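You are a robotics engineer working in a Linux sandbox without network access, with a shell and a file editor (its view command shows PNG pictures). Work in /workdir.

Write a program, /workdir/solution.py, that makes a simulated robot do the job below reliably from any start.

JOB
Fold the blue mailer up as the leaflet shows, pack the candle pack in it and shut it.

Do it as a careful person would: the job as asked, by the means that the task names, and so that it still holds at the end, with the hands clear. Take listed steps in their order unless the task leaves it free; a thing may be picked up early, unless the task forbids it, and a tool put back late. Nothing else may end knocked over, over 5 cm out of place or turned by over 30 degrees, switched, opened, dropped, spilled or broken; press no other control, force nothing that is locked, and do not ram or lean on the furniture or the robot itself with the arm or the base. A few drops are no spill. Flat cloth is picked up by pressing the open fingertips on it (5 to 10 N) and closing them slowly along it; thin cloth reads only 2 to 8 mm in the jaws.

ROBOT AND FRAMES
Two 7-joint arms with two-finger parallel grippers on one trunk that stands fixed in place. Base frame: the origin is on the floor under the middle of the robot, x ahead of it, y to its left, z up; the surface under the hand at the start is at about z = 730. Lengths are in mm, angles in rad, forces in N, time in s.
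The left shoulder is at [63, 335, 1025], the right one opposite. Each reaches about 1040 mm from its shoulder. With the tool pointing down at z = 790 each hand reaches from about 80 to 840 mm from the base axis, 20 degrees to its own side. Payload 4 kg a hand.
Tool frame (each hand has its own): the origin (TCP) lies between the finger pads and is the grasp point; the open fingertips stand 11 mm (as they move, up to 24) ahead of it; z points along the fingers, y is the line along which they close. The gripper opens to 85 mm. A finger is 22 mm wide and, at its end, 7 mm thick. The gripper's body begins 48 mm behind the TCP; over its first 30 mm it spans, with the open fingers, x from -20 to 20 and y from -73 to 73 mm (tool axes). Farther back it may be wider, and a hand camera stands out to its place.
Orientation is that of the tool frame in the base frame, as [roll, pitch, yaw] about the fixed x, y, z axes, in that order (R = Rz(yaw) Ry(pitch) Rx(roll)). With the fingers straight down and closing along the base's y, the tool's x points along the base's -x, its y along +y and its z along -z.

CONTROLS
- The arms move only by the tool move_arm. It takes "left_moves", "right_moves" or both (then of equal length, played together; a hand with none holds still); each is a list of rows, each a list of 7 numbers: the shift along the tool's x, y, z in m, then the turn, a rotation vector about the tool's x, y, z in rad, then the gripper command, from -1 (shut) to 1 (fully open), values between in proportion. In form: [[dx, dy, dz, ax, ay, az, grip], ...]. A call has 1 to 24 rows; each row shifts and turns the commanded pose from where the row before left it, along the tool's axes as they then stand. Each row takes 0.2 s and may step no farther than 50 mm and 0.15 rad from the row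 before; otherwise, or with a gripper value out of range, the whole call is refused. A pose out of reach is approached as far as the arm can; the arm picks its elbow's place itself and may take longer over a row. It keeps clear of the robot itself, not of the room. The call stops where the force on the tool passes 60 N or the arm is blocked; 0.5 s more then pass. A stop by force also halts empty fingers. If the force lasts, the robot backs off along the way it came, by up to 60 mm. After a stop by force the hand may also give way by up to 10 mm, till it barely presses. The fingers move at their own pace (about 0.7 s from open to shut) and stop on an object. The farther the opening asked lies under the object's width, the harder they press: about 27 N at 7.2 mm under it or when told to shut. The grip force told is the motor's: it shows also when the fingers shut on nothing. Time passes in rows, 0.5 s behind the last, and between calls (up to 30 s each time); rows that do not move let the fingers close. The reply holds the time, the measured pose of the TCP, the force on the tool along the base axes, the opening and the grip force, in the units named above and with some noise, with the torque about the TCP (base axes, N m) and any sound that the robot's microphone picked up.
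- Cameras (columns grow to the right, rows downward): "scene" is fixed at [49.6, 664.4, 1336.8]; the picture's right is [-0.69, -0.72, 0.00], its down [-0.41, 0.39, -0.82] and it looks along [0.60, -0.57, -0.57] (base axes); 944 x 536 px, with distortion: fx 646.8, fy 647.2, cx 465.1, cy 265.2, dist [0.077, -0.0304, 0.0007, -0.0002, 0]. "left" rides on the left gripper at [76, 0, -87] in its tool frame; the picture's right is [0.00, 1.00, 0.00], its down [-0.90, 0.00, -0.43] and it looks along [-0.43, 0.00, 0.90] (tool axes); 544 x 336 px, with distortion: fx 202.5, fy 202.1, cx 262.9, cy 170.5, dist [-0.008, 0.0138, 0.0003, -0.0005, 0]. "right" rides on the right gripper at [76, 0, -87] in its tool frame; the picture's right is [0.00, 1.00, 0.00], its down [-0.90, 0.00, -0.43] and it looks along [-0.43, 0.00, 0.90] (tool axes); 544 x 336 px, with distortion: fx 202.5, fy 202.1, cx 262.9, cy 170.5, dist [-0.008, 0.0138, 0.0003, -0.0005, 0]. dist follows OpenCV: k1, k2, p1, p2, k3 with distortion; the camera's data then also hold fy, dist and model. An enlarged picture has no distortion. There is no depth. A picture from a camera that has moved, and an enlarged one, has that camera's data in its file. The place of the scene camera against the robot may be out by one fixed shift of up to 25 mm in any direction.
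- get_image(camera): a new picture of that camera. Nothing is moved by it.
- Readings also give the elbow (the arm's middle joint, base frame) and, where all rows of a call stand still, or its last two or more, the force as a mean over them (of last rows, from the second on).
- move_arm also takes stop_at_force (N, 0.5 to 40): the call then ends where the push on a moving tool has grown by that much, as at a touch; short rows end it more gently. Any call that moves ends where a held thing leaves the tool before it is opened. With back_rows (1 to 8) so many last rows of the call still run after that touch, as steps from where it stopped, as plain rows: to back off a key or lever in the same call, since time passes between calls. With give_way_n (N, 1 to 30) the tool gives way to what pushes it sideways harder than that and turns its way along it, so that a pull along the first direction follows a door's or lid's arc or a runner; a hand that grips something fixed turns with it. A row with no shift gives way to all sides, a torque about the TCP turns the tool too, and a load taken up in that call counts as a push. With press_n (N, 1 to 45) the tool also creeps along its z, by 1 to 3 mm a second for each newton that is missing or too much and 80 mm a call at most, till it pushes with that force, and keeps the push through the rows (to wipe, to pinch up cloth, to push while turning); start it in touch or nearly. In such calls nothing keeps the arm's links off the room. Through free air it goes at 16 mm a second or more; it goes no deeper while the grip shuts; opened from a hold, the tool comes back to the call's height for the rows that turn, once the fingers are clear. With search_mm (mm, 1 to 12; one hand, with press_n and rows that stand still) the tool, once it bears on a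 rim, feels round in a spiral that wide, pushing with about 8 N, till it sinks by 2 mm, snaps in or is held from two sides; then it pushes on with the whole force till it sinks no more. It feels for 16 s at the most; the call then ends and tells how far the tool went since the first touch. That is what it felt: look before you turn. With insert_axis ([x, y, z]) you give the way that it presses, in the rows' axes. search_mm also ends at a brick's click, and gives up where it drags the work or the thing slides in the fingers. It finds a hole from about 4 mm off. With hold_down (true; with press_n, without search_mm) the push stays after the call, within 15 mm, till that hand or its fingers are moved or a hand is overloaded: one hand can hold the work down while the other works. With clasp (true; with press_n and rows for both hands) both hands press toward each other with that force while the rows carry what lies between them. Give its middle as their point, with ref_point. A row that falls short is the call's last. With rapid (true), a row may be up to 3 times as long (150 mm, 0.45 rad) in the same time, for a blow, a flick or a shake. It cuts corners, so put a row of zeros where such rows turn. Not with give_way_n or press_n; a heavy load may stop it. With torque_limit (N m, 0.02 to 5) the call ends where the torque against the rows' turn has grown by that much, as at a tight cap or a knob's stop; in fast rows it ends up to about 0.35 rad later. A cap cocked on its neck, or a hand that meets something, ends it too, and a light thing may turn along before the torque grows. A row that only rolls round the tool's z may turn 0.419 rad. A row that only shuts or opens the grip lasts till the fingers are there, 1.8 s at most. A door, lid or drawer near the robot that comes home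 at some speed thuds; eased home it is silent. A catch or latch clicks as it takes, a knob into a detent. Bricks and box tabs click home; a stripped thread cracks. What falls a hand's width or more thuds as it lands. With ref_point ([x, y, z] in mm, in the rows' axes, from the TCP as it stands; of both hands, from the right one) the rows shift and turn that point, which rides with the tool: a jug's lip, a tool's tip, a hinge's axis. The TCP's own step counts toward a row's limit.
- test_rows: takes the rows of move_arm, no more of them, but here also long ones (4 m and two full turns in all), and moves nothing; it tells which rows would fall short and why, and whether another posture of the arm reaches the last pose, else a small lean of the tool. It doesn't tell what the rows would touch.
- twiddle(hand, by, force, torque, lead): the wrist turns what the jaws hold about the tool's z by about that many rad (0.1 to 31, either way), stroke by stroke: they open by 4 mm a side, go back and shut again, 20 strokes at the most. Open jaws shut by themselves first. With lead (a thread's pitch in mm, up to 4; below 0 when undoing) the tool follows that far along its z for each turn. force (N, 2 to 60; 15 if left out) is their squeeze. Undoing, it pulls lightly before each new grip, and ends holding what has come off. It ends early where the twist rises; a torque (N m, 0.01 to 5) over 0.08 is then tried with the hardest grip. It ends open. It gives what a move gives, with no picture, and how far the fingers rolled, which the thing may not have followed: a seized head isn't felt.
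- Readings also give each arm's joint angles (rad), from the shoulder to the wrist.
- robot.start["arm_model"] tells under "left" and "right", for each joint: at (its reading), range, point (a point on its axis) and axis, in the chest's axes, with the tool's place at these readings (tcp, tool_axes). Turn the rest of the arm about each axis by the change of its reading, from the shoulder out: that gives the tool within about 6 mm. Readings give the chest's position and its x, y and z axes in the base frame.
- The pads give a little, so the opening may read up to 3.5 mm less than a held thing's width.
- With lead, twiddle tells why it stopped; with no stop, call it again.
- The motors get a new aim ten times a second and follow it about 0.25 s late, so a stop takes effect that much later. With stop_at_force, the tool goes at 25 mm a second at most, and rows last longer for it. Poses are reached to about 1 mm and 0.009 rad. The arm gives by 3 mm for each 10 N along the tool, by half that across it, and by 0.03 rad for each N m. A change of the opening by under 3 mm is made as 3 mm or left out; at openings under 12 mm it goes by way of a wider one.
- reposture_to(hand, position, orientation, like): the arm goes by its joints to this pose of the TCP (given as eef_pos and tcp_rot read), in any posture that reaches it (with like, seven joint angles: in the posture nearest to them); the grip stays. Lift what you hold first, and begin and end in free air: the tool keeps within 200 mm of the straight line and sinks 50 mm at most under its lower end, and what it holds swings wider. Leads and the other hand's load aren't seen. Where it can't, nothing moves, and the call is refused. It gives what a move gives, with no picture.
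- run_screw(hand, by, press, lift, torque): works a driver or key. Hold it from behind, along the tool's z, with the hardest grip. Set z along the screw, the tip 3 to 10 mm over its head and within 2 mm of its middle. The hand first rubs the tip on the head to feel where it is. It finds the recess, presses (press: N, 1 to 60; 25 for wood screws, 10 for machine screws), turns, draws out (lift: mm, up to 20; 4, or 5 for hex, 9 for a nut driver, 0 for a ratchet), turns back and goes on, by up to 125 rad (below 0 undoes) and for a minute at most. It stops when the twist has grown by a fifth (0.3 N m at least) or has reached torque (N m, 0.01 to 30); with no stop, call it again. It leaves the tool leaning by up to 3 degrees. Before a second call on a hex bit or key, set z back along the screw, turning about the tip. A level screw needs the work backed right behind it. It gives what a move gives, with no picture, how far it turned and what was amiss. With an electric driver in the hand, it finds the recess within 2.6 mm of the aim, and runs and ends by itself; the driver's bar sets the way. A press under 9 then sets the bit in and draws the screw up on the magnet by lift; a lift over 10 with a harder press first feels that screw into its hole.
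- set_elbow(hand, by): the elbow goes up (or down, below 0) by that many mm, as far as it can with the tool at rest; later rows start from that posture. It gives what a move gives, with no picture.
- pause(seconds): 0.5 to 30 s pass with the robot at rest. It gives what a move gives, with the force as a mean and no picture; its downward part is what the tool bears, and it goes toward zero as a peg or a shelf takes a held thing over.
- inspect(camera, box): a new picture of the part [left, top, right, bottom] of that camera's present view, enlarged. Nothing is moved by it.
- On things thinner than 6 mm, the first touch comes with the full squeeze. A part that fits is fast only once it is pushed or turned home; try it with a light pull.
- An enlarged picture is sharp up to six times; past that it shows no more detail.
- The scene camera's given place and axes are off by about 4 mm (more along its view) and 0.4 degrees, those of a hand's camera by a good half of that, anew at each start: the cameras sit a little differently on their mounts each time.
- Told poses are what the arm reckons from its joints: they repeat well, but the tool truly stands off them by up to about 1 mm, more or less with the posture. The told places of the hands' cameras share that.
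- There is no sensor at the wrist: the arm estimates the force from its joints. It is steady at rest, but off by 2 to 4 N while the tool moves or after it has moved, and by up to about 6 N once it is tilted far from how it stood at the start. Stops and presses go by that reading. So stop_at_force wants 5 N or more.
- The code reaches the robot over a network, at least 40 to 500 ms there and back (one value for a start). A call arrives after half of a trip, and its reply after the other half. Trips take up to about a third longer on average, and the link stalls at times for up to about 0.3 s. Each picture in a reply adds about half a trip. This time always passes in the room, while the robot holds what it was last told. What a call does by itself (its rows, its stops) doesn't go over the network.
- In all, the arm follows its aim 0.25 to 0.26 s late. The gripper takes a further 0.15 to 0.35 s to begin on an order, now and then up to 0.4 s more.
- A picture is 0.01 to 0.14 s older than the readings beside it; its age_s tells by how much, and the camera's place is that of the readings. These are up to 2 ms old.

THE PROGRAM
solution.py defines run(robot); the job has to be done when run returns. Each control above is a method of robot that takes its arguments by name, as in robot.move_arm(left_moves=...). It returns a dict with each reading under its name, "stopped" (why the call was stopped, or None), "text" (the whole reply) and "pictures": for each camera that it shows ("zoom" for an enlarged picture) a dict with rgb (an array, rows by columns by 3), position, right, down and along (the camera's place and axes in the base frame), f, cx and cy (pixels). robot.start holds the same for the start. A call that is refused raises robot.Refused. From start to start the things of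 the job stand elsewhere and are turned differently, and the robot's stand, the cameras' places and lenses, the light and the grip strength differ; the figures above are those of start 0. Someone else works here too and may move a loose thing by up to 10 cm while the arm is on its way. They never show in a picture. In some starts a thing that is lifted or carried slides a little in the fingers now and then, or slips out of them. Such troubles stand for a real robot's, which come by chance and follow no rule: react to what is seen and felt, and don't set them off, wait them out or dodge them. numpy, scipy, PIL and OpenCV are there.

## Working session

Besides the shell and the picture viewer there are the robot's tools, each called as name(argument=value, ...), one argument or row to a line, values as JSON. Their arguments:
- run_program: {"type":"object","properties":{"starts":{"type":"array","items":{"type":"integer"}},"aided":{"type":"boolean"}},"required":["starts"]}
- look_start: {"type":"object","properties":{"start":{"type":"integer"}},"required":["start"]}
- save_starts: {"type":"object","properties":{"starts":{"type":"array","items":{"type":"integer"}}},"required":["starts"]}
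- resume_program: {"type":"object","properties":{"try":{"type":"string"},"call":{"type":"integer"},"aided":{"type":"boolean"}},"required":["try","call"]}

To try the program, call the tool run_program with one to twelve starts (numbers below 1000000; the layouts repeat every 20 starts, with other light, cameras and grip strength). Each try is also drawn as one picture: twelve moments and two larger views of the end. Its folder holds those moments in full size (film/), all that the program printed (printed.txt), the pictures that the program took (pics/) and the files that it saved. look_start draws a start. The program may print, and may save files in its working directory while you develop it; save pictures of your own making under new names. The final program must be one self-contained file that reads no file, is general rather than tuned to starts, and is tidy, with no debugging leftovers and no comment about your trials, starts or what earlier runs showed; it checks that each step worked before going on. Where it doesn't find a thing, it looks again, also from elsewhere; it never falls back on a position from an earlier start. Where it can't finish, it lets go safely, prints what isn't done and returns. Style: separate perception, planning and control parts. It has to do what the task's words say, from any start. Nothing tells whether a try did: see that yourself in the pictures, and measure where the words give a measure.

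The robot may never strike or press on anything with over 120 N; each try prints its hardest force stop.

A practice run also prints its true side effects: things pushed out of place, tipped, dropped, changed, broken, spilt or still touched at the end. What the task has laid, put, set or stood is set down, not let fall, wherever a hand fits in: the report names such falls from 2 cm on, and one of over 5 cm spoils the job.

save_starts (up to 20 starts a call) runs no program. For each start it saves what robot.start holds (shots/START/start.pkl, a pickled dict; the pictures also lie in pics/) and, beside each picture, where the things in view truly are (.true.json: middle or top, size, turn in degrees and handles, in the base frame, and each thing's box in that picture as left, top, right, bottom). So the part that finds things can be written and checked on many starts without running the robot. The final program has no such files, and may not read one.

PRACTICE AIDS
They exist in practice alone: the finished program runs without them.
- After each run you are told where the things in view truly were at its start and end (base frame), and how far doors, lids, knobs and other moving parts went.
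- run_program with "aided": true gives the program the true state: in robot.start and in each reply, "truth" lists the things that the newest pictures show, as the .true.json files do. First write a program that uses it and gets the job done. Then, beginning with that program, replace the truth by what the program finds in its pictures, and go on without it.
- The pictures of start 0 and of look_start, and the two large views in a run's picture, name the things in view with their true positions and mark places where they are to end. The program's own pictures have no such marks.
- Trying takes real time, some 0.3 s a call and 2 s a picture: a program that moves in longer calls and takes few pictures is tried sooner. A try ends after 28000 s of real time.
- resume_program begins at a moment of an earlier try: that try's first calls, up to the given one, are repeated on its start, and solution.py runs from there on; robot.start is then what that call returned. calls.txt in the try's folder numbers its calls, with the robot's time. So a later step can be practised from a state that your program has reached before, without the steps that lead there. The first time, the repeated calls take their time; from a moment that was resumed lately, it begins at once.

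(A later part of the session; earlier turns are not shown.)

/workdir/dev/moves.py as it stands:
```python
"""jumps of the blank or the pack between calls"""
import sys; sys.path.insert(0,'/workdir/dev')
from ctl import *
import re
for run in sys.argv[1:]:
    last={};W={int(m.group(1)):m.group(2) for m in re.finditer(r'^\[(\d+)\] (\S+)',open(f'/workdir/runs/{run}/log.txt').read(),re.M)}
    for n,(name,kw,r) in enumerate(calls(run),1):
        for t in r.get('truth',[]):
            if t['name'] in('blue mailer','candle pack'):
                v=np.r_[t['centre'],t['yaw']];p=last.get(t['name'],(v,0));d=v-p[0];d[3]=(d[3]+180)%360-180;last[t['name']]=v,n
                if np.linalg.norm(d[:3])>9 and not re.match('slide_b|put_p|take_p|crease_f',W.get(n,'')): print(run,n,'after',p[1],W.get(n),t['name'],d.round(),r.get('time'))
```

```bash
cd /workdir && grep -h "look shut_lid\|look find_m\|PRINT" runs/044_*/log.txt | cut -c1-200 | head -70; python3 dev/moves.py $(ls runs | grep 044_)
```

```text
   look find_mailer:950 [478.   98.2 -66. ] moved None q0.76 2.2s err[ 1.6 -1.   0. ] 
   look shut_lid:1277 [548.7  12.7 -89.4] moved [-1.4  1.8  0.2] q0.86 0.2s err[-0.6  0.7  0. ] 
   look shut_lid:1291 [555.4  11.9 -90.3] moved [ 0.4  2.5 -0.4] q0.78 3.4s lid=83 flap=91 err[-0.6  1.4  0.3] 
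PRINT Could not fold the wings and shut the lid: the lid is not down
   look find_mailer:950 [555.6  11.7 -90.6] moved [ 0.2  0.2 -0.3] q0.96 5.6s lid=86 flap=82 lw=72 rw=71 err[-0.4  1.6 -0. ] lw72/89 rw71/89
   look shut_lid:1277 [555.2  12.  -90.6] moved [-0.3 -0.4  0. ] q0.92 0.2s err[-0.7  1.2 -0. ] lw72/89 rw72/89
   look shut_lid:1291 [570.    3.8 -92. ] moved [ 1.5 12.3 -1.8] q0.88 2.9s lid=83 flap=90 err[-0.9  1.6  0.1] lw72/89 rw70/89
PRINT Could not fold the wings and shut the lid: the lid is not down
   look find_mailer:950 [570.    3.2 -92.2] moved [ 0.6  0.  -0.2] q0.93 5.1s lid=92 flap=87 lw=73 rw=73 err[-0.2  1.7 -0.1] lw73/89 rw73/89
   look shut_lid:1277 [569.7   3.4 -92.1] moved [-0.2 -0.4  0. ] q0.95 0.2s err[-0.5  1.3 -0. ] lw74/89 rw74/89
   look shut_lid:1291 [570.6   4.2 -92. ] moved [-0.8  0.9  0.1] q0.85 3.3s lid=83 flap=90 err[-1.3  1.9  0.1] lw72/89 rw72/89
PRINT Could not fold the wings and shut the lid: the lid is not down
   look find_mailer:950 [570.3   3.1 -92.1] moved [ 1.1 -0.2 -0.1] q0.93 4.7s lid=92 flap=87 lw=73 rw=73 err[-0.2  1.7 -0. ] lw73/89 rw73/89
   look shut_lid:1277 [569.7   3.4 -92.1] moved [-0.2 -0.6  0. ] q0.95 0.3s err[-0.4  1.1 -0. ] lw74/89 rw74/89
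   look shut_lid:1291 [570.7   3.7 -92. ] moved [-0.4  0.9  0.1] q0.88 2.9s lid=83 flap=91 err[-0.8  2.   0.1] lw71/89 lt79/86 rw72/89
PRINT Could not fold the wings and shut the lid: the lid is not down
PRINT Not done: fold the wings and shut the lid
   look find_mailer:950 [390.6  22.1 -71.1] moved None q0.90 2.5s err[ 1.7  1.3 -0.2] 
   look shut_lid:1277 [545.2  11.1 -89.5] moved [-0.5 -0.   0.4] q0.89 0.2s err[-0.1  0.5  0.2] 
   look shut_lid:1291 [552.3  10.8 -91.2] moved [ 0.6  2.7 -1. ] q0.89 3.5s lid=83 flap=91 err[ 0.2  0.6 -0.3] 
PRINT Could not fold the wings and shut the lid: the lid is not down
   look find_mailer:950 [552.3  11.2 -91.2] moved [-0.4 -0.1 -0. ] q0.90 5.6s lid=77 flap=93 lw=90 rw=67 err[-0.2  0.6 -0.3] rw67/89
   look shut_lid:1277 [552.1  11.  -91.2] moved [ 0.2 -0.2 -0. ] q0.87 0.2s err[ 0.   0.4 -0.4] rw66/89
   look shut_lid:1291 [552.7  11.  -91.1] moved [0.  0.6 0.1] q0.93 3.2s lid=83 flap=90 err[ 0.   1.  -0.2] rw62/89
PRINT Could not fold the wings and shut the lid: the lid is not down
   look find_mailer:950 [552.1  11.4 -91.2] moved [-0.4 -0.6 -0.1] q0.90 4.5s lid=79 flap=96 lw=90 rw=68 err[-0.4  0.4 -0.3] rw68/89
   look shut_lid:1277 [552.   11.7 -91.2] moved [-0.3 -0.1  0. ] q0.93 0.3s err[-0.7  0.3 -0.3] rw65/89
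   look shut_lid:1291 [552.5  10.8 -91.2] moved [0.9 0.5 0. ] q0.94 3.2s lid=87 flap=89 err[ 0.2  0.8 -0.3] rw66/89
PRINT The mailer is folded, packed and shut.
   look find_mailer:950 [349.3  82.8 -77.5] moved None q0.78 2.6s err[ 0.6  2.2 -0.2] 
PRINT Could not raise the front wall: the mailer has moved
   look find_mailer:950 [476.3  93.  -90. ] moved [ 12.  -10.1   0.2] q0.89 1.4s front=0 err[-0.1  0.3  0. ] 
   look shut_lid:1277 [558.5  12.4 -89.7] moved [-1.   4.7  0. ] q0.85 0.2s err[-0.4  1.2 -0. ] 
   look shut_lid:1291 [564.4  12.9 -92.8] moved [-0.   3.2 -2.3] q0.83 3.4s lid=84 flap=90 err[0.1 0.4 0.2] 
PRINT Could not fold the wings and shut the lid: the lid is not down
   look find_mailer:950 [565.4  13.3 -92.9] moved [-0.4  1.  -0.1] q0.88 5.5s lid=79 flap=91 lw=88 rw=68 err[-0.3  1.4  0.1] rw68/89
   look shut_lid:1277 [565.5  13.2 -92.9] moved [0.  0.1 0. ] q0.93 0.2s err[-0.3  1.4  0.1] rw66/89
   look shut_lid:1291 [565.6  13.  -92.8] moved [0.2 0.1 0.1] q0.91 3.1s lid=84 flap=90 err[0.3 1.6 0.2] rw64/89
PRINT Could not fold the wings and shut the lid: the lid is not down
   look find_mailer:950 [565.7  13.4 -92.9] moved [-0.4  0.1 -0.1] q0.93 5.8s lid=79 flap=96 lw=88 rw=68 err[-0.1  1.7  0.1] rw68/89
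   look shut_lid:1277 [565.1  13.3 -92.8] moved [ 0.1 -0.6  0.1] q0.84 0.2s err[-0.   1.1  0.2] rw63/89
   look shut_lid:1291 [565.3  13.1 -92.8] moved [0.2 0.2 0. ] q0.90 3.1s lid=84 flap=90 err[0.2 1.4 0.2] rw61/89
PRINT Could not fold the wings and shut the lid: the lid is not down
   look find_mailer:950 [565.5  13.6 -92.9] moved [-0.5  0.2 -0.1] q0.90 5.3s lid=80 flap=89 lw=88 rw=69 err[-0.3  1.5  0.1] rw69/89
   look shut_lid:1277 [565.6  13.3 -92.9] moved [0.3 0.  0. ] q0.91 0.2s err[-0.1  1.5  0.1] rw67/89
   look shut_lid:1291 [565.5  13.1 -92.8] moved [ 0.3 -0.   0.1] q0.90 2.9s lid=84 flap=90 err[0.2 1.5 0.2] lt81/88 rw66/89
PRINT Could not fold the wings and shut the lid: the lid is not down
PRINT Not done: fold the wings and shut the lid
   look find_mailer:950 [478.4 174.8 -89.9] moved None q0.83 2.1s err[-2.  -2.4  0.1] 
   look shut_lid:1277 [567.9  85.1 -90.1] moved [-0.3  0.3  0.2] q0.86 0.2s err[-0.1  0.3  0.1] 
   look shut_lid:1291 [573.9  85.8 -91.1] moved [-0.   2.1 -0.3] q0.93 2.9s lid=83 flap=90 err[-0.1  0.5 -0.2] lt83/91
PRINT Could not fold the wings and shut the lid: the lid is not down
   look find_mailer:950 [574.3  86.  -91.1] moved [-0.3  0.5 -0. ] q0.92 4.3s lid=79 flap=91 lw=68 rw=68 err[-0.4  1.  -0.2] lw68/89 lt83/91 rw68/89
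   look shut_lid:1277 [574.   86.  -91.1] moved [ 0.  -0.4  0. ] q0.85 0.2s err[-0.3  0.6 -0.2] lw67/89 lt83/91 rw66/89
   look shut_lid:1291 [574.2  85.9 -91.1] moved [0.1 0.2 0. ] q0.94 3.1s lid=83 flap=90 err[-0.2  0.5 -0.2] lw70/89 lt82/91 rw62/89
PRINT Could not fold the wings and shut the lid: the lid is not down
   look find_mailer:950 [574.2  86.2 -91.1] moved [-0.3  0.  -0.1] q0.92 5.3s lid=77 flap=93 lw=68 rw=67 err[-0.5  0.5 -0.2] lw68/89 lt81/91 rw67/89
   look shut_lid:1277 [573.8  86.  -91.2] moved [ 0.2 -0.4 -0. ] q0.84 0.2s err[-0.3  0.2 -0.3] lw66/89 lt81/91 rw65/89
   look shut_lid:1291 [574.2  85.9 -91.1] moved [0.  0.4 0. ] q0.94 3.1s lid=88 flap=87 err[ 0.1  0.5 -0.2] lw73/89 lt80/91 rw67/89
PRINT The mailer is folded, packed and shut.
   look find_mailer:950 [352.4  77.  -82. ] moved None q0.88 2.4s err[-0.3 -1.6  0.3] 
   look shut_lid:1277 [535.1  11.1 -89.4] moved [-0.7  0.4  0.3] q0.83 0.2s err[-0.7 -0.2  0.3] 
   look shut_lid:1291 [540.3  12.  -92.1] moved [ 0.5  3.9 -1.4] q0.88 3.7s lid=83 flap=91 err[-0.  1. -0.] 
PRINT Could not fold the wings and shut the lid: the lid is not down
   look find_mailer:950 [540.1  12.5 -92. ] moved [-0.5 -0.3  0.1] q0.93 5.5s lid=93 flap=80 lw=88 rw=73 err[-0.5  0.7  0.1] rw73/89
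   look shut_lid:1277 [540.5  12.4 -92. ] moved [0.1 0.4 0. ] q0.94 0.3s err[-0.4  1.2  0.1] rw73/89
   look shut_lid:1291 [540.8  12.3 -91.9] moved [0.1 0.3 0.1] q0.92 3.3s lid=83 flap=90 err[-0.4  1.4  0.2] rw72/89
PRINT Could not fold the wings and shut the lid: the lid is not down
   look find_mailer:950 [540.5  12.5 -91.9] moved [-0.2 -0.3 -0. ] q0.89 4.7s lid=79 flap=89 lw=88 rw=68 err[-0.5  1.2  0.1] rw68/89
   look shut_lid:1277 [540.5  12.3 -92. ] moved [ 0.2 -0.  -0. ] q0.81 0.3s err[-0.3  1.1  0.1] rw65/89
044_start204 61 after 60 raise_back:1091 blue mailer [12. -5.  0.  7.] 156.4
044_start204 200 after 199 crease_side:1169 blue mailer [1. 5. 9. 0.] 424.3
044_start204 202 after 201 crease_side:1171 blue mailer [ 2. -2. -9.  0.] 426.9
044_start204 239 after 238 bring_pack:1245 candle pack [ 0.  0. 26.  0.] 495.0
044_start204 240 after 239 bring_pack:1248 candle pack [-151.  288.   54.  -77.] 500.6
044_start204 260 after 259 carry:1014 blue mailer [ 30. -91.   0.  -7.] 524.5
044_start204 260 after 259 carry:1014 candle pack [ 31. -91.   0.  -7.] 524.5
044_start204 325 after 324 enter_flap:1329 blue mailer [-5. -1. 19.  0.] 673.0
044_start204 325 after 324 enter_flap:1329 candle pack [ 3. -1. 19.  0.] 673.0
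044_start204 326 after 325 enter_flap:1330 blue mailer [  7.  -1. -11.   0.] 675.2
044_start204 326 after 325 enter_flap:1330 candle pack [  3.  -1. -11.   0.] 675.2
044_start204 327 after 326 enter_flap:1331 blue mailer [ 9.  0. -8. -1.] 677.9
044_start204 327 after 326 enter_flap:1331 candle pack [ 7.  0. -8. -1.] 677.9
044_start205 192 after 191 crease_side:1169 blue mailer [1. 2. 9. 0.] 352.4
044_start205 194 after 193 crease_side:1171 blue mailer [ 1. -1. -9.  1.] 354.5
044_start205 228 after 227 bring_pack:1245 candle pack [ 0.  0. 27.  0.] 404.0
044_start205 229 after 228 bring_pack:1248 candle pack [-115.  290.   54.  -51.] 408.7
044_start205 249 after 248 carry:1014 blue mailer [ 59. -56.   1.   7.] 427.3
044_start205 249 after 248 carry:1014 candle pack [ 59. -56.   0.   7.] 427.3
044_start206 83 after 82 let_go:933 blue mailer [-10. -11.   0.   0.] 205.1
044_start206 178 after 177 crease_side:1169 blue mailer [ 0. -2.  9.  0.] 391.1
044_start206 180 after 179 crease_side:1171 blue mailer [ 0.  3. -9.  0.] 393.9
044_start206 226 after 225 crease_side:1169 blue mailer [1. 3. 9. 0.] 478.4
044_start206 228 after 227 crease_side:1171 blue mailer [ 0. -2. -9.  0.] 481.3
044_start206 270 after 269 bring_pack:1245 candle pack [ 0. -1. 27.  0.] 558.1
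044_start206 271 after 270 bring_pack:1248 candle pack [-100.  233.   54.   43.] 563.1
044_start206 291 after 290 carry:1014 blue mailer [ 49. -98.   0.   3.] 588.6
044_start206 291 after 290 carry:1014 candle pack [ 49. -99.   0.   4.] 588.6
044_start209 141 after 140 crease_side:1169 blue mailer [ 1. -2.  9.  0.] 295.2
044_start209 193 after 192 crease_side:1171 blue mailer [ 1. -2. -9.  0.] 381.0
044_start209 227 after 226 bring_pack:1245 candle pack [ 0.  0. 27.  0.] 438.7
044_start209 228 after 227 bring_pack:1248 candle pack [-145.  257.   53.    2.] 443.4
044_start209 248 after 247 carry:1014 blue mailer [ 74. -99.   1.   2.] 465.1
044_start209 248 after 247 carry:1014 candle pack [ 73. -98.   0.   1.] 465.1
044_start221 90 after 89 carry:1014 blue mailer [51.  8.  0. -4.] 212.5
044_start221 149 after 148 crease_side:1169 blue mailer [-1. -3.  9.  0.] 303.2
044_start221 151 after 150 crease_side:1171 blue mailer [ 1.  1. -9.  0.] 305.9
044_start221 197 after 196 crease_side:1169 blue mailer [1. 3. 9. 0.] 381.0
044_start221 199 after 198 crease_side:1171 blue mailer [ 0. -2. -9.  0.] 383.3
044_start221 234 after 233 bring_pack:1245 candle pack [ 0.  1. 26.  0.] 440.9
044_start221 235 after 234 bring_pack:1248 candle pack [-76. 313.  54. -36.] 445.5
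044_start221 255 after 254 carry:1014 blue mailer [  44. -119.    1.    3.] 465.9
044_start221 255 after 254 carry:1014 candle pack [  44. -119.    0.    4.] 465.9
044_start227 188 after 187 crease_side:1169 blue mailer [0. 2. 9. 0.] 375.4
044_start227 190 after 189 crease_side:1171 blue mailer [ 2. -1. -9.  1.] 377.8
044_start227 225 after 224 bring_pack:1245 candle pack [ 0.  0. 28.  0.] 436.4
044_start227 226 after 225 bring_pack:1248 candle pack [-221.  204.   54.   25.] 441.4
044_start227 246 after 245 carry:1014 blue mailer [ 60. -93.   2.  -5.] 464.5
044_start227 246 after 245 carry:1014 candle pack [ 60. -93.   1.  -5.] 464.5
```

```bash
cd /workdir && sed 's/ q\[[^]]*\]//g' runs/044_start227/log.txt | cut -c1-190
```

```text
[1] find_mailer:948 repo t=6 L(210,-30,240) F(-2,-1,2) w85.0 
[2] find_mailer:948 set_ t=8 L(210,-30,240) F(-3,-0,3) w85.0 
[3] find_mailer:948 repo t=19 R(210,-30,240) F(1,0,-1) w85.0 
   look find_mailer:950 [469.6 176.1 -67.7] moved None q0.94 2.2s err[ 0.9 -3.  -0.2] 
[6] survey:1033  t=24 L(144,56,169) F(-1,0,0) R(114,-51,169) F(-0,-1,-1) 
[9] survey:1033  t=29 L(113,129,170) F(-1,-0,1) R(145,23,170) F(-2,-0,-0) 
[12] survey:1033  t=32 L(206,92,240) F(-0,-3,1) R(184,-68,240) F(-0,0,-0) 
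   mounts [-1.6 -0.2  3.4  0.  -0.1 -0.1 -0.4  0.4  0.3  0.2  0.2  0.1]
   span [349.6 797.6]
   pack survey:1037 [702.4 -29.3  70.4] clear err[-1.6 -1.3  0.4]
[15] find_pack:963  t=36 R(370,98,191) F(0,0,0) 
[16] find_pack:963 set_ t=37 R(371,99,191) F(-1,-0,-0) 
   pack find_pack:964 [703.  -28.7  70.4] clear err[-1.  -0.7  0.4]
[18] slide_blank:1043  t=39 L(206,52,190) F(0,-1,2) 
[19] slide_blank:1043  t=41 R(184,-108,190) F(-0,-0,-2) 
[20] slide_blank:1043 set_ t=43 R(184,-108,190) F(1,1,0) 
   look slide_blank:1044 [471.5 176.4 -67.6] moved [0.4 2.  0.1] q0.94 0.2s err[ 1.3 -0.8 -0. ] 
[23] take_ear:1069 repo t=51 L(112,80,152) F(-2,-2,0) 
[24] take_ear:1069 set_ t=53 L(112,80,153) F(-1,0,0) 
[25] take_ear:1070  t=54 L(112,81,62) F(-2,-1,2) w85.0 R(30,24,50) F(-1,-1,-1) 
   look take_ear:1071 [471.5 176.1 -67.6] moved [ 0.3 -0.2 -0.1] q0.84 0.2s err[ 1.6 -1.  -0.1] 
[28] take_ear:1072  t=57 R(30,25,8) F(3,-3,21) -> bm=(-2,1,1|1,0)
   look take_ear:1073 [471.7 176.3 -67.5] moved [-0.2  0.3  0.1] q0.86 0.2s err[ 1.8 -1.1 -0. ] 
[31] take_ear:1074  t=59 L(103,81,2) F(7,-0,6) w85.0 -> bm=(-1,1,1|-0,0)
[32] take_ear:1075  t=63 L(107,80,3) F(-1,1,2) w85.0 -> bm=(-1,2,1|-0,0) lbe=13
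[33] take_ear:1076  t=66 L(54,80,39) F(1,-2,1) w85.0 -> lbe=86
[34] take_ear:1077  t=67 L(52,81,23) F(-2,-1,2) w85.0 -> lbe=89
[35] take_ear:1078  t=69 L(93,81,22) F(-1,-0,1) w2.9 -> lbe=90
[36] take_ear:1079  t=71 R(182,-109,190) F(-0,-0,-1) -> bm=(-1,3,2|1,0)
[37] slide_blank:1048  t=73 L(92,69,32) F(1,-0,3) w2.9 -> bm=(0,2,2|1,1) bw=27 fw=1
[38] slide_blank:1049  t=75 L(56,106,34) F(-1,-2,2) w3.1 -> bm=(7,19,2|-21,1) bw=43
[39] slide_blank:1053  t=78 L(101,73,28) F(-2,-0,1) w22.1 -> bm=(-1,0,2|0,0) bw=16 lbe=55
[40] slide_blank:1054  t=80 L(147,66,128) F(0,0,2) w22.1 -> bm=(-1,0,1|0,0) lbe=53
[41] slide_blank:1055 repo t=85 L(210,-29,190) F(-2,0,2) w22.1 
[42] slide_blank:1055  t=86 R(210,-31,190) F(1,-1,-1) 
   look slide_blank:1056 [490.  175.8 -90.1] moved [ 0.3 -0.  -0.1] q0.86 2.4s back=16 lbe=54 err[ 1.4  0.  -0. ] 
[45] take_ear:1062 repo t=94 L(166,130,125) F(-1,-1,2) w22.1 
[46] take_ear:1063  t=95 L(136,102,75) F(-4,-0,-0) w28.1 
   look take_ear:1064 [489.8 175.7 -90. ] moved [ 0.1 -0.1  0. ] q0.86 0.2s err[ 1.5 -0.2 -0. ] 
[49] take_ear:1065  t=97 L(106,75,24) F(0,-0,2) w28.1 
[50] take_ear:1066  t=99 L(105,74,24) F(-0,-1,2) w3.1 -> bm=(-1,0,2|0,0) lbe=54
[51] raise_back:1084  t=101 L(105,56,31) F(-0,-1,4) w3.1 -> bm=(0,1,2|0,1) bw=55
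[52] raise_back:1085 set_ t=104 L(105,55,31) F(-3,1,3) w3.1 -> bm=(-1,0,2|0,0)
[53] raise_back:1086  t=109 L(113,43,23) F(-2,1,4) w3.1 -> bm=(-1,-2,1|0,0) bw=136 lbe=-17
[54] raise_back:1087  t=110 L(111,41,25) F(-3,1,10) w4.3 -> bm=(-1,-2,3|0,1) bw=146 fw=2 lbe=-27
[55] raise_back:1090 paus t=141 -> bm=(-1,-3,6|0,3) bw=148 fw=1 lbe=-31 lfe=2 low=3
[56] raise_back:1091  t=144 L(114,51,25) F(-3,-0,3) w3.1 -> bm=(3,5,5|4,2) bw=92 lbe=6 low=2 lwt=1
[57] raise_back:1092  t=146 L(114,51,25) F(-4,-2,4) w30.0 -> bm=(3,5,1|4,0) bw=88 lfe=1 low=1
[58] raise_back:1093  t=148 L(210,-31,191) F(-2,-0,1) -> rbe=-15
   look raise_back:1094 [494.8 171.8 -86.2] moved [3.8 5.  3.9] q0.90 3.2s back=88 lbe=7 rbe=-15 err[ 1.4 -0.6 -0. ] 
[61] raise_front:1099  t=152 L(212,-16,190) F(-1,0,2) 
[62] raise_front:1099 set_ t=154 L(211,-16,190) F(-3,-2,3) 
[63] raise_front:1100 repo t=159 R(207,-44,190) F(-1,0,-1) 
   look raise_front:1101 [494.9 171.7 -86.3] moved [ 0.2  0.1 -0.1] q0.89 0.3s err[ 1.5 -0.6 -0.2] 
[66] raise_front:1104  t=162 L(49,-80,72) F(-0,-2,2) w85.0 R(74,10,96) F(1,1,-1) 
   look raise_front:1105 [494.3 172.6 -86.2] moved [-1.  -0.5  0.1] q0.79 0.2s err[ 0.5 -1.1 -0. ] 
[69] raise_front:1106  t=164 R(15,18,16) F(1,-2,0) -> bw=86
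[70] raise_front:1107  t=165 R(16,15,4) F(3,-3,23) -> bm=(0,2,1|0,0)
[71] raise_front:1108  t=167 R(16,15,4) F(3,0,37) 
[72] raise_front:1108  t=168 R(16,15,5) F(-0,3,40) 
   look raise_front:1109 [493.6 171.5 -86.3] moved [ 1.1 -0.8 -0.1] q0.61 0.3s err[ 1.6 -2.  -0.2] 
[75] raise_front:1110  t=170 L(49,-68,2) F(1,-7,9) w85.0 
[76] raise_front:1111  t=174 L(50,-73,3) F(1,-1,2) w85.0 -> fw=10
[77] raise_front:1112  t=178 L(49,-21,43) F(-3,-3,4) w85.0 -> fw=82
[78] raise_front:1113  t=179 L(54,-26,44) F(-0,-4,5) w30.4 -> fw=111
[79] raise_front:1114  t=181 L(54,-7,30) F(1,-10,21) w31.6 -> fw=144 lfe=-17 low=0 rfe=-17
[80] raise_front:1115 paus t=196 -> fw=152 lfe=-50 rfe=-50
[81] raise_front:1116  t=199 L(53,-51,47) F(-1,-0,1) w30.0 -> fw=91 lfe=-26 rfe=-26
[82] raise_front:1117  t=200 L(59,-58,38) F(-2,-1,2) w30.0 
[83] raise_front:1118  t=201 L(60,-56,39) F(-2,2,2) w3.1 -> fw=89
[84] raise_front:1121  t=204 R(210,-30,190) F(-0,1,-2) -> bm=(-1,1,2|0,0) bw=85 fw=90
[85] find_pack:963 repo t=207 R(313,189,190) F(0,-1,-2) 
[86] find_pack:963 set_ t=209 R(313,189,190) F(0,1,1) 
   pack find_pack:964 [702.7 -28.7  70.5] clear err[-1.3 -0.7  0.5]
[88] turn_ears:1130  t=211 R(208,-44,190) F(1,-1,-1) -> bm=(-1,0,2|0,0)
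[89] turn_ears:1130 set_ t=213 R(207,-44,190) F(1,1,-1) -> bm=(-1,0,1|0,0) bw=84
[91] turn_ears:1131 get_ t=0 -> bm=(-1,1,2|0,0)
   look turn_ears:1131 [493.3 172.5 -86.1] moved [-1.  -0.2  0.2] q0.85 0.2s err[ 0.8 -1.3  0.1] 
[92] turn_ears:1133  t=216 R(113,93,19) F(1,-1,-2) -> bm=(0,1,2|0,0)
[93] turn_ears:1134  t=220 R(57,41,25) F(1,-0,-0) -> bm=(-1,1,2|0,0) bw=81 rbe=160 rwt=1
[94] turn_ears:1135 paus t=223 -> bw=80
[95] turn_ears:1136  t=225 R(118,28,27) F(-0,-0,-2) -> bm=(0,1,2|0,0) rbe=90
[96] turn_ears:1137  t=227 R(210,-30,191) F(-0,-1,-2) 
[97] turn_ears:1130  t=228 R(207,-44,190) F(0,1,-2) 
   look turn_ears:1131 [493.3 173.  -86.1] moved [-0.5 -0.   0. ] q0.83 0.2s err[ 0.4 -0.7  0.1] 
[100] turn_ears:1133  t=230 R(112,-92,24) F(2,1,0) 
[101] turn_ears:1134  t=234 R(57,-37,24) F(1,2,-0) -> rfe=169
[102] turn_ears:1135 paus t=236 -> rfe=168
[103] turn_ears:1136  t=238 R(118,-26,23) F(-2,0,-1) -> rfe=95
[104] turn_ears:1137  t=241 R(209,-30,189) F(-0,-0,-2) 
   look turn_ears:1139 [493.5 173.2 -86.3] moved [-0.1  0.3 -0.2] q0.84 1.9s rbe=87 rfe=93 err[ 0.2 -0.5  0. ] 
[107] hold_front:989  t=245 R(207,-43,189) F(-0,1,-2) 
   look hold_front:990 [493.5 173.  -86.2] moved [ 0.1 -0.   0.1] q0.85 0.2s err[ 0.4 -0.5 -0. ] 
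[110] hold_front:991  t=247 R(86,-56,92) F(1,0,-0) w30.4 
[111] hold_front:992 get_ t=0 -> bm=(-1,1,2|0,0)
[112] hold_front:992 get_ t=0 -> bm=(0,0,2|0,0)
   look hold_front:992 [494.5 172.5 -85.8] moved [0.6 1.  0.4] q0.70 0.8s err[1.  0.6 0.4] 
[113] hold_front:993  t=249 R(56,-57,39) F(3,-0,1) w30.4 
[114] hold_front:994  t=251 R(57,-56,39) F(2,-0,-0) w2.9 -> bm=(-1,1,2|-0,0)
[115] release_front:1000  t=254 L(211,-30,191) F(-4,-0,2) 
[116] turn_ears:1130  t=255 L(212,-15,190) F(-2,0,2) 
   look turn_ears:1131 [495.  172.2 -85.7] moved [0.3 0.5 0.1] q0.86 0.2s err[1.6 0.1 0.1] 
[119] turn_ears:1133  t=258 L(114,93,19) F(-2,-2,1) 
[120] turn_ears:1134  t=263 L(59,40,25) F(1,-0,0) -> bm=(-1,0,2|-0,0) lbe=160
[121] turn_ears:1135 paus t=266 
[122] turn_ears:1136  t=267 L(121,27,26) F(-3,-4,4) -> bm=(-2,0,2|-0,0) lbe=91
[123] turn_ears:1137  t=269 L(210,-31,191) F(-2,1,3) 
[124] turn_ears:1130  t=270 L(211,-15,190) F(-3,0,2) 
   look turn_ears:1131 [495.1 171.8 -85.7] moved [0.4 0.1 0. ] q0.83 0.2s err[2.  0.2 0.1] 
[127] turn_ears:1133  t=273 L(114,-94,23) F(-2,-0,4) 
[128] turn_ears:1134  t=276 L(59,-39,23) F(-2,1,0) -> bm=(-2,-1,2|-0,0) bw=79 lfe=170
[129] turn_ears:1135 paus t=279 -> lfe=169
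[130] turn_ears:1136  t=281 L(119,-27,23) F(-2,1,3) -> bm=(-2,0,2|-0,0) lfe=95
[131] turn_ears:1137  t=282 L(210,-32,190) F(-2,-0,1) 
   look turn_ears:1139 [495.1 171.9 -85.7] moved [-0.1 -0.   0. ] q0.85 2.7s lbe=89 lfe=93 err[ 2.1 -0.1  0.2] 
[134] roll_side:1147 repo t=291 L(212,-14,190) F(-2,-0,1) -> rbe=89
[135] roll_side:1147 set_ t=292 L(212,-14,190) F(-2,-0,1) 
   look roll_side:1148 [495.6 171.6 -85.8] moved [ 0.4  0.4 -0.2] q0.79 0.2s err[ 2.3  0.6 -0. ] 
[138] roll_side:1149  t=294 R(56,-56,39) F(3,-4,13) w3.1 -> bm=(-2,0,1|-0,0)
[139] crease_side:1166  t=295 L(215,-0,132) F(1,-2,0) w40.4 -> bm=(-2,0,2|-0,0)
[140] crease_side:1169  t=297 L(209,0,57) F(-1,-0,1) w40.4 R(61,-55,44) F(-1,-0,-1) w2.9 -> bm=(1,1,10|-0,4) fw=89 row=3
[141] crease_side:1170  t=298 L(183,-0,22) F(-2,0,2) w40.8 -> bm=(1,0,10|-0,4)
[142] crease_side:1171  t=299 R(57,-56,39) F(7,-4,16) w3.1 -> bm=(-1,1,2|-0,0) fw=90 liw=4 low=8 lwt=4 row=1
[143] crease_side:1172  t=300 L(172,-0,51) F(1,0,1) w40.8 -> liw=9 low=18 lwt=10
[144] crease_side:1173  t=302 L(171,-1,51) F(-3,-0,1) w3.1 -> bm=(-2,1,1|-0,0) liw=22 low=19 lwt=17
[145] crease_side:1179  t=305 L(90,-0,97) F(-0,1,-2) w3.1 -> bm=(-3,2,3|-0,1) liw=8 low=90 lwt=5
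[146] crease_side:1181  t=306 L(69,-0,105) F(1,-0,0) w40.0 -> bm=(-3,2,2|-0,0) liw=10 low=88 lwt=7
[147] crease_side:1182  t=309 L(38,-1,47) F(-2,2,4) w40.0 -> bm=(-3,2,1|-0,0) bw=80 fw=89 lbe=89 liw=44 low=86 lwt=72
[148] crease_side:1183  t=312 L(130,-0,92) F(-3,1,0) w40.0 -> bm=(-3,2,2|-0,0) lbe=88 liw=19 low=48 lwt=36
[149] crease_side:1184  t=314 L(210,-30,190) F(-4,2,1) 
[150] straighten_back:1192  t=317 L(44,169,184) F(1,1,2) w40.8 -> fw=90
[151] straighten_back:1193  t=319 L(45,35,188) F(-1,2,1) w40.4 -> bm=(-3,2,5|-0,4) bw=92 fw=92 lid=7 llw=-8
[152] straighten_back:1194  t=321 L(45,109,187) F(-0,0,1) w40.8 -> bm=(-3,2,2|-0,0) bw=89 fw=89 lid=2 llw=-1
[153] straighten_back:1195  t=323 L(179,1,239) F(-1,-0,2) w40.8 -> fw=90
[154] roll_side:1154 repo t=326 L(211,-14,190) F(-1,1,1) w40.8 
   look roll_side:1155 [497.2 173.2 -85.8] moved [-1.5  1.8  0. ] q0.73 0.3s err[1.9 0.3 0.1] 
[157] tuck_side:1201  t=328 L(178,-0,65) F(-1,-1,2) w40.8 
[158] tuck_side:1202  t=330 L(160,-1,58) F(-3,-1,2) w40.8 
[159] tuck_side:1203  t=332 L(109,-0,62) F(-1,0,-0) w40.8 -> bm=(-2,0,1|-0,0) liw=23 low=74 lwt=48
[160] tuck_side:1204  t=333 L(89,0,56) F(-1,-1,3) w40.8 -> lbe=90 liw=28 low=90 lwt=60
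[161] tuck_side:1205  t=335 L(78,-0,10) F(-2,1,3) w40.8 -> lfe=94 liw=45 lwt=98
[162] tuck_side:1206  t=337 L(85,0,9) F(2,2,1) w28.1 -> bm=(-3,0,3|-0,1) lbe=89 lfe=90 liw=62 low=89
[163] tuck_side:1207  t=339 L(94,0,10) F(0,1,3) w9.6 -> bm=(-3,0,2|-0,0) lbe=90 liw=109 low=90 lwt=71
[164] tuck_side:1208  t=340 L(93,-0,9) F(-2,1,1) w28.3 -> liw=102 lwt=78
[165] tuck_side:1209  t=342 L(86,0,64) F(-0,1,1) -> bm=(-2,0,2|-0,0) lid=1 liw=101
[166] tuck_side:1210  t=344 L(83,0,52) F(-4,-3,17) heard: click, click -> bm=(-3,0,1|-0,0) liw=92 low=89 lwt=88
[167] tuck_side:1211  t=346 L(210,-30,190) F(-2,-1,1) -> bm=(-3,-1,2|-0,0) liw=91
[168] roll_side:1157  t=347 R(56,-57,39) F(-0,-3,5) w3.1 -> bm=(-3,0,1|-0,0)
   look roll_side:1160 [498.3 172.3 -85.8] moved [0.9 1.  0.1] q0.82 0.3s err[ 3.3  1.4 -0.2] 
[171] hold_front:989 repo t=353 L(211,-14,190) F(-3,-0,-0) 
   look hold_front:990 [497.7 173.2 -85.7] moved [-0.9 -0.5  0.1] q0.82 0.2s err[ 2.4  0.8 -0.1] 
[174] hold_front:991  t=356 L(86,-57,93) F(-3,-2,2) w30.0 -> low=90
   look hold_front:992 [496.8 174.  -85.5] moved [-0.9 -0.8  0.1] q0.79 0.2s err[1.6 0.1 0. ] 
[177] hold_front:993  t=358 L(59,-57,40) F(-3,-1,2) w30.0 
[178] hold_front:994  t=360 L(58,-57,39) F(-2,-0,2) w2.9 
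[179] release_front:1000  t=363 R(210,-30,190) F(-1,-1,-2) -> bm=(-2,0,2|-0,0)
[180] find_pack:963  t=365 R(317,181,189) F(1,-1,-1) -> bm=(-2,0,1|-0,0)
[181] find_pack:963 set_ t=367 R(317,182,190) F(-0,0,-1) -> bm=(-2,0,2|-0,0)
   pack find_pack:964 [702.9 -28.7  70.4] clear err[-1.1 -0.7  0.4]
[183] roll_side:1147 repo t=370 R(207,-46,190) F(0,1,-1) 
   look roll_side:1148 [497.2 175.4 -85.8] moved [-1.3  0.5 -0.3] q0.84 0.3s err[ 0.4  0.5 -0.4] 
[186] roll_side:1149  t=372 L(57,-57,39) F(-2,-3,23) w3.1 -> fw=91
[187] crease_side:1166  t=374 R(216,0,131) F(2,0,-0) w40.0 
[188] crease_side:1169  t=375 L(62,-57,45) F(-1,-1,2) w3.1 R(209,-0,57) F(2,-0,-1) w40.0 -> bm=(-3,0,11|-0,4)
[189] crease_side:1170  t=377 R(182,-0,21) F(1,-1,-0) w40.0 -> bm=(-4,0,11|-0,4)
[190] crease_side:1171  t=378 L(58,-56,39) F(4,-3,19) w3.1 -> bm=(-2,2,2|1,0) riw=4 row=7 rwt=4
[191] crease_side:1172  t=379 R(172,-0,51) F(4,-0,-2) w40.4 -> riw=9 row=18 rwt=10
[192] crease_side:1173  t=381 R(169,-1,52) F(-1,-0,-1) w3.1 -> bm=(-2,1,2|1,0) fw=90 riw=22 row=20 rwt=16
[193] crease_side:1179  t=384 R(89,-1,98) F(3,-3,-3) w3.1 -> bm=(1,3,3|1,1) riw=9 row=88 rwt=5
[194] crease_side:1181  t=386 R(70,0,105) F(1,-0,-1) w40.0 -> bm=(0,3,2|1,0) rbe=90 riw=10 row=87 rwt=6
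[195] crease_side:1182  t=388 R(38,0,48) F(-2,0,4) w40.0 -> riw=25 row=84 rwt=89
[196] crease_side:1183  t=392 R(130,0,91) F(-1,0,-1) w40.0 -> rfe=93 riw=10 row=48 rwt=45
[197] crease_side:1184  t=394 R(210,-29,190) F(1,-1,-0) 
[198] roll_side:1154  t=395 R(207,-45,190) F(-2,1,-3) 
   look roll_side:1155 [500.2 174.9 -85.6] moved [0.7 3.  0.2] q0.81 0.3s err[ 0.8  0.2 -0.3] 
[201] tuck_side:1201  t=397 R(179,-1,64) F(-1,0,-1) w40.0 
[202] tuck_side:1202  t=398 R(159,-0,58) F(2,-2,0) w40.0 
[203] tuck_side:1203  t=400 R(109,1,62) F(1,1,-2) w40.0 -> riw=11 row=71 rwt=58
[204] tuck_side:1204  t=402 R(88,0,55) F(0,1,2) w40.0 -> riw=14 row=87 rwt=74
[205] tuck_side:1205  t=404 R(77,1,10) F(-0,1,3) w40.4 -> riw=46 row=90 rwt=99
[206] tuck_side:1206  t=405 R(83,-0,9) F(-1,-2,-1) w27.6 -> rfe=92 riw=61 row=89 rwt=98
[207] tuck_side:1207  t=407 R(93,1,11) F(-0,-2,-0) w9.2 stopped in row 3 (right hand): the held thing left the tool; the commanded pose is now the measured one -> bm=(0,1,2|1,0) rfe=90 riw=1
[208] tuck_side:1207  t=408 R(93,1,11) F(1,-2,3) w9.2 -> bm=(0,0,1|1,0)
[209] tuck_side:1208  t=410 R(91,0,10) F(1,1,1) w28.3 -> bm=(0,0,2|1,0) riw=103 rwt=76
[210] tuck_side:1209  t=412 R(86,0,64) F(1,-1,2) -> riw=102 rwt=77
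[211] tuck_side:1210  t=414 R(83,-0,52) F(-3,-2,13) heard: click, click -> bm=(1,0,2|1,0) riw=94 rwt=86
[212] tuck_side:1211  t=416 R(209,-31,191) F(1,-1,1) -> bm=(1,0,2|-0,0)
[213] roll_side:1157  t=416 L(55,-55,45) F(-1,0,1) w2.9 -> bm=(1,3,7|1,0)
[214] roll_side:1160 get_ t=0 -> bm=(0,3,7|1,0)
   look roll_side:1160 [504.  177.2 -85.5] moved [-2.   3.9  0.1] q0.67 0.3s err[-2.4  1.2 -0.2] 
[216] release_front:1000  t=422 L(210,-30,196) F(-1,-0,1) -> bm=(-2,2,1|0,0)
[217] put_pack:1215  t=423 L(211,-14,195) F(-4,-1,0) 
[218] find_pack:963 repo t=426 R(321,174,190) F(-0,-2,-2) -> lid=0
[219] find_pack:963 set_ t=427 R(320,174,190) F(0,-1,-1) 
   pack find_pack:964 [702.9 -28.6  70.5] clear err[-1.1 -0.6  0.5]
[221] bring_pack:1235  t=430 R(222,182,150) F(0,1,-0) w79.6 
[222] bring_pack:1238  t=431 R(221,182,66) F(2,-0,-0) w80.0 
   pack bring_pack:1239 [703.  -28.2  70.5] clear err[-1.  -0.2  0.5]
[224] bring_pack:1243  t=434 R(220,182,22) F(1,1,5) w54.8 -> cp=(220,182,18|-25,0)
[225] bring_pack:1245  t=436 R(220,182,50) F(1,3,-4) w54.8 -> cp=(220,182,46|-25,0)
[226] bring_pack:1248  t=441 R(0,-22,104) F(1,-1,-3) w54.8 -> cp=(-1,-22,100|0,7)
[227] put_pack:1221 get_ t=0 -> cp=(1,-21,101|0,7)
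   look put_pack:1221 [505.8 175.8 -84.8] moved [1.5 1.8 0.7] q0.84 0.3s err[ 2.8 -0.  -0. ] 
   pack put_pack:1222 [481.2 174.5  94.6] clear err[-1.8 -0.5 -0.4]
[230] put_pack:1224  t=443 R(-1,-10,86) F(0,-1,-4) w54.8 -> cp=(-1,-9,82|-0,7)
[231] put_pack:1225  t=447 R(-1,-7,29) F(1,-1,-1) w54.8 stopped in row 6 (right hand): the force on the tool changed by as much as was asked; the commanded pose now lies on the row's line, a
[232] put_pack:1227  t=448 R(-1,-5,31) F(0,-0,-1) w64.3 -> bm=(-3,-1,1|-0,0) cp=(-2,-5,21|1,0)
[233] put_pack:1228  t=451 R(-1,-26,128) F(0,0,-2) w64.3 
   look put_pack:1229 [506.2 176.1 -84.7] moved [-0.2  0.4  0.1] q0.82 0.3s err[ 2.6  0.7 -0.1] 
   pack put_pack:1230 [501.6 176.   95.2] clear err[ 0.6 -1.  -0.8]
[237] put_pack:1231  t=454 R(210,-30,190) F(-0,-1,-1) 
[238] hold_front:989  t=455 L(212,-11,196) F(-2,-1,2) 
   look hold_front:990 [506.2 177.5 -84.6] moved [-1.5  0.1  0.2] q0.88 0.2s err[1.2 0.8 0.3] 
[241] hold_front:991  t=458 L(85,-55,100) F(-1,1,2) w30.0 
   look hold_front:992 [506.  178.7 -84.9] moved [-1.2 -0.  -0.4] q0.88 0.2s err[ 0.   0.6 -0.2] 
[244] hold_front:993  t=459 L(56,-55,47) F(-2,1,1) w30.0 
[245] hold_front:994  t=461 L(56,-55,47) F(-2,0,2) w3.1 -> bm=(0,2,1|-0,0) cp=(2,-2,21|-0,0)
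[246] carry:1014  t=464 L(-38,2,49) F(-0,-3,-3) w3.1 -> bm=(98,54,3|-5,1) cp=(99,49,22|-5,1)
[247] carry:1016  t=466 R(209,-30,190) F(-2,0,-0) -> bm=(0,0,2|0,1)
[248] carry:1016 set_ t=467 R(209,-30,189) F(0,-0,-1) 
[249] carry:1017 get_ t=0 -> bm=(-1,1,2|0,1)
   look carry:1017 [568.4  85.6 -90.1] moved [-0.6  0.9 -0.1] q0.85 0.2s err[-0.   0.2  0. ] 
[251] crease_flap:1263  t=469 L(56,-56,47) F(0,-4,6) w2.9 -> bm=(0,2,1|0,0) cp=(2,-3,21|0,0)
[252] crease_flap:1265  t=472 R(44,57,190) F(-1,1,-0) w40.0 
[253] crease_flap:1266  t=474 R(45,58,190) F(1,0,-2) w2.9 -> bw=90 lid=1
[254] crease_flap:1267  t=477 R(44,49,175) F(0,-1,2) w3.1 -> bm=(1,4,1|0,0) bw=88 cp=(2,0,21|0,0) lid=-3 tf=74
[255] crease_flap:1269  t=479 R(43,49,190) F(-1,-2,0) w2.9 -> bw=90 cp=(2,-1,21|0,0) lid=1 tf=19
[256] crease_flap:1271  t=482 R(209,-31,241) F(-1,-1,-0) -> tf=26
[257] release_front:1000  t=486 L(210,-30,199) F(0,-2,1) -> bm=(-1,3,1|0,0) cp=(0,-2,21|0,0) tf=27
[258] shut_lid:1276  t=487 L(210,-31,228) F(-1,-1,2) 
[259] shut_lid:1276  t=488 R(209,-29,220) F(0,0,1) 
   look shut_lid:1277 [570.2  86.2 -89.8] moved [-0.6  1.8  0.3] q0.88 0.2s err[ 0.6 -0.8  0.2] 
[262] enter_wings:1298  t=490 L(132,58,208) F(-0,-0,2) w30.4 R(132,58,199) F(1,-0,-0) w30.4 
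   look enter_wings:1299 [570.1  87.1 -90.1] moved [-0.8 -0.1 -0.3] q0.89 0.1s err[-0.3 -0.9 -0.1] 
[265] enter_wings:1300  t=494 L(121,58,138) F(-3,-0,1) w2.9 R(121,58,128) F(0,-1,-1) w2.9 -> cp=(1,-3,21|0,0) lid=0 llw=0
[266] enter_wings:1302  t=497 L(80,21,137) F(-0,-1,2) w2.9 R(80,20,128) F(3,-0,1) w2.9 -> bm=(-2,2,1|-1,0) cp=(-1,-3,21|-1,0) llw=97 rlw=94
[267] enter_wings:1304 set_ t=498 L(80,21,138) F(2,0,2) w2.9 -> bm=(-2,2,2|-1,0) llw=98
[268] enter_wings:1304 set_ t=500 R(80,19,128) F(3,0,1) w2.9 -> bm=(-2,1,1|-1,0) rlw=95
[269] enter_wings:1305  t=502 L(81,-8,109) F(2,0,2) w2.9 R(81,-8,102) F(0,2,4) w2.9 -> bm=(-2,7,2|-2,0) cp=(0,1,21|-2,0) lid=27 rlw=93
[270] enter_wings:1306  t=503 L(80,-20,85) F(2,-2,4) w3.1 R(81,-18,79) F(0,4,7) w3.1 -> bm=(-1,8,2|-2,1) cp=(0,2,22|-2,1) lid=46
[271] enter_wings:1311  t=505 L(82,-55,115) F(-2,0,4) w13.9 -> bm=(-1,5,1|-1,0) cp=(0,-1,21|-1,0) llw=87 rlw=94
[272] meet_flap:1319  t=508 L(130,-70,204) F(-3,-0,1) w30.8 -> bm=(-2,5,1|-1,0) bw=91
[273] meet_flap:1320  t=512 L(8,-23,154) F(-1,0,0) w66.5 
[274] enter_wings:1313  t=515 R(169,-60,170) F(-1,-2,-1) w25.9 -> bm=(-1,3,1|-1,0) cp=(0,-2,21|-1,0) lid=42 rlw=87 tf=33
[275] enter_wings:1314  t=517 R(169,-60,170) F(0,-1,-2) w25.9 -> lid=41 tf=34
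   look enter_flap:1325 [572.2  88.  -91.1] moved [-1.   2.1 -1. ] q0.80 0.2s err[ 0.1 -1.1 -0.1] 
[278] enter_flap:1326  t=520 R(171,-59,169) F(2,0,-2) w25.9 
[279] enter_flap:1327 set_ t=522 R(171,-59,170) F(1,-1,-2) w25.9 -> tf=35
[280] enter_flap:1328  t=525 R(-12,71,33) F(1,0,-1) w25.9 -> bm=(-1,1,1|0,0) cp=(1,-5,21|0,0) tf=36
[281] enter_flap:1329  t=529 L(8,-8,98) F(-0,-4,4) w67.2 -> cp=(0,-4,21|0,0) lid=45 tf=109
[282] enter_flap:1330  t=531 L(7,-8,83) F(-1,0,12) w65.5 -> lid=55 llw=88 rlw=88 tf=118
[283] enter_flap:1331  t=534 R(55,-11,96) F(-0,3,4) -> lid=63 tf=116
[284] enter_flap:1332  t=535 R(55,-14,86) F(-2,3,9) -> bm=(-1,4,1|-2,0) cp=(0,-2,21|-1,0) lid=69 tf=108
[285] enter_flap:1335  t=539 L(210,-30,197) F(-1,-0,0) -> bm=(0,3,1|-2,0) cp=(1,-2,21|-2,0) lid=74 tf=101
[286] shut_lid:1287  t=541 R(55,-20,56) F(2,-2,10) -> fw=89 lid=91 llw=89 rlw=89 tf=88
[287] shut_lid:1288 paus t=549 
[288] shut_lid:1289  t=553 R(209,-31,191) F(-1,-2,-1) 
   look shut_lid:1291 [575.6  86.2 -93.6] moved [ 1.7  3.4 -2.5] q0.89 3.1s lid=104 flap=75 err[ 2.1  0.4 -0.3] 
PRINT The mailer is folded, packed and shut.
```

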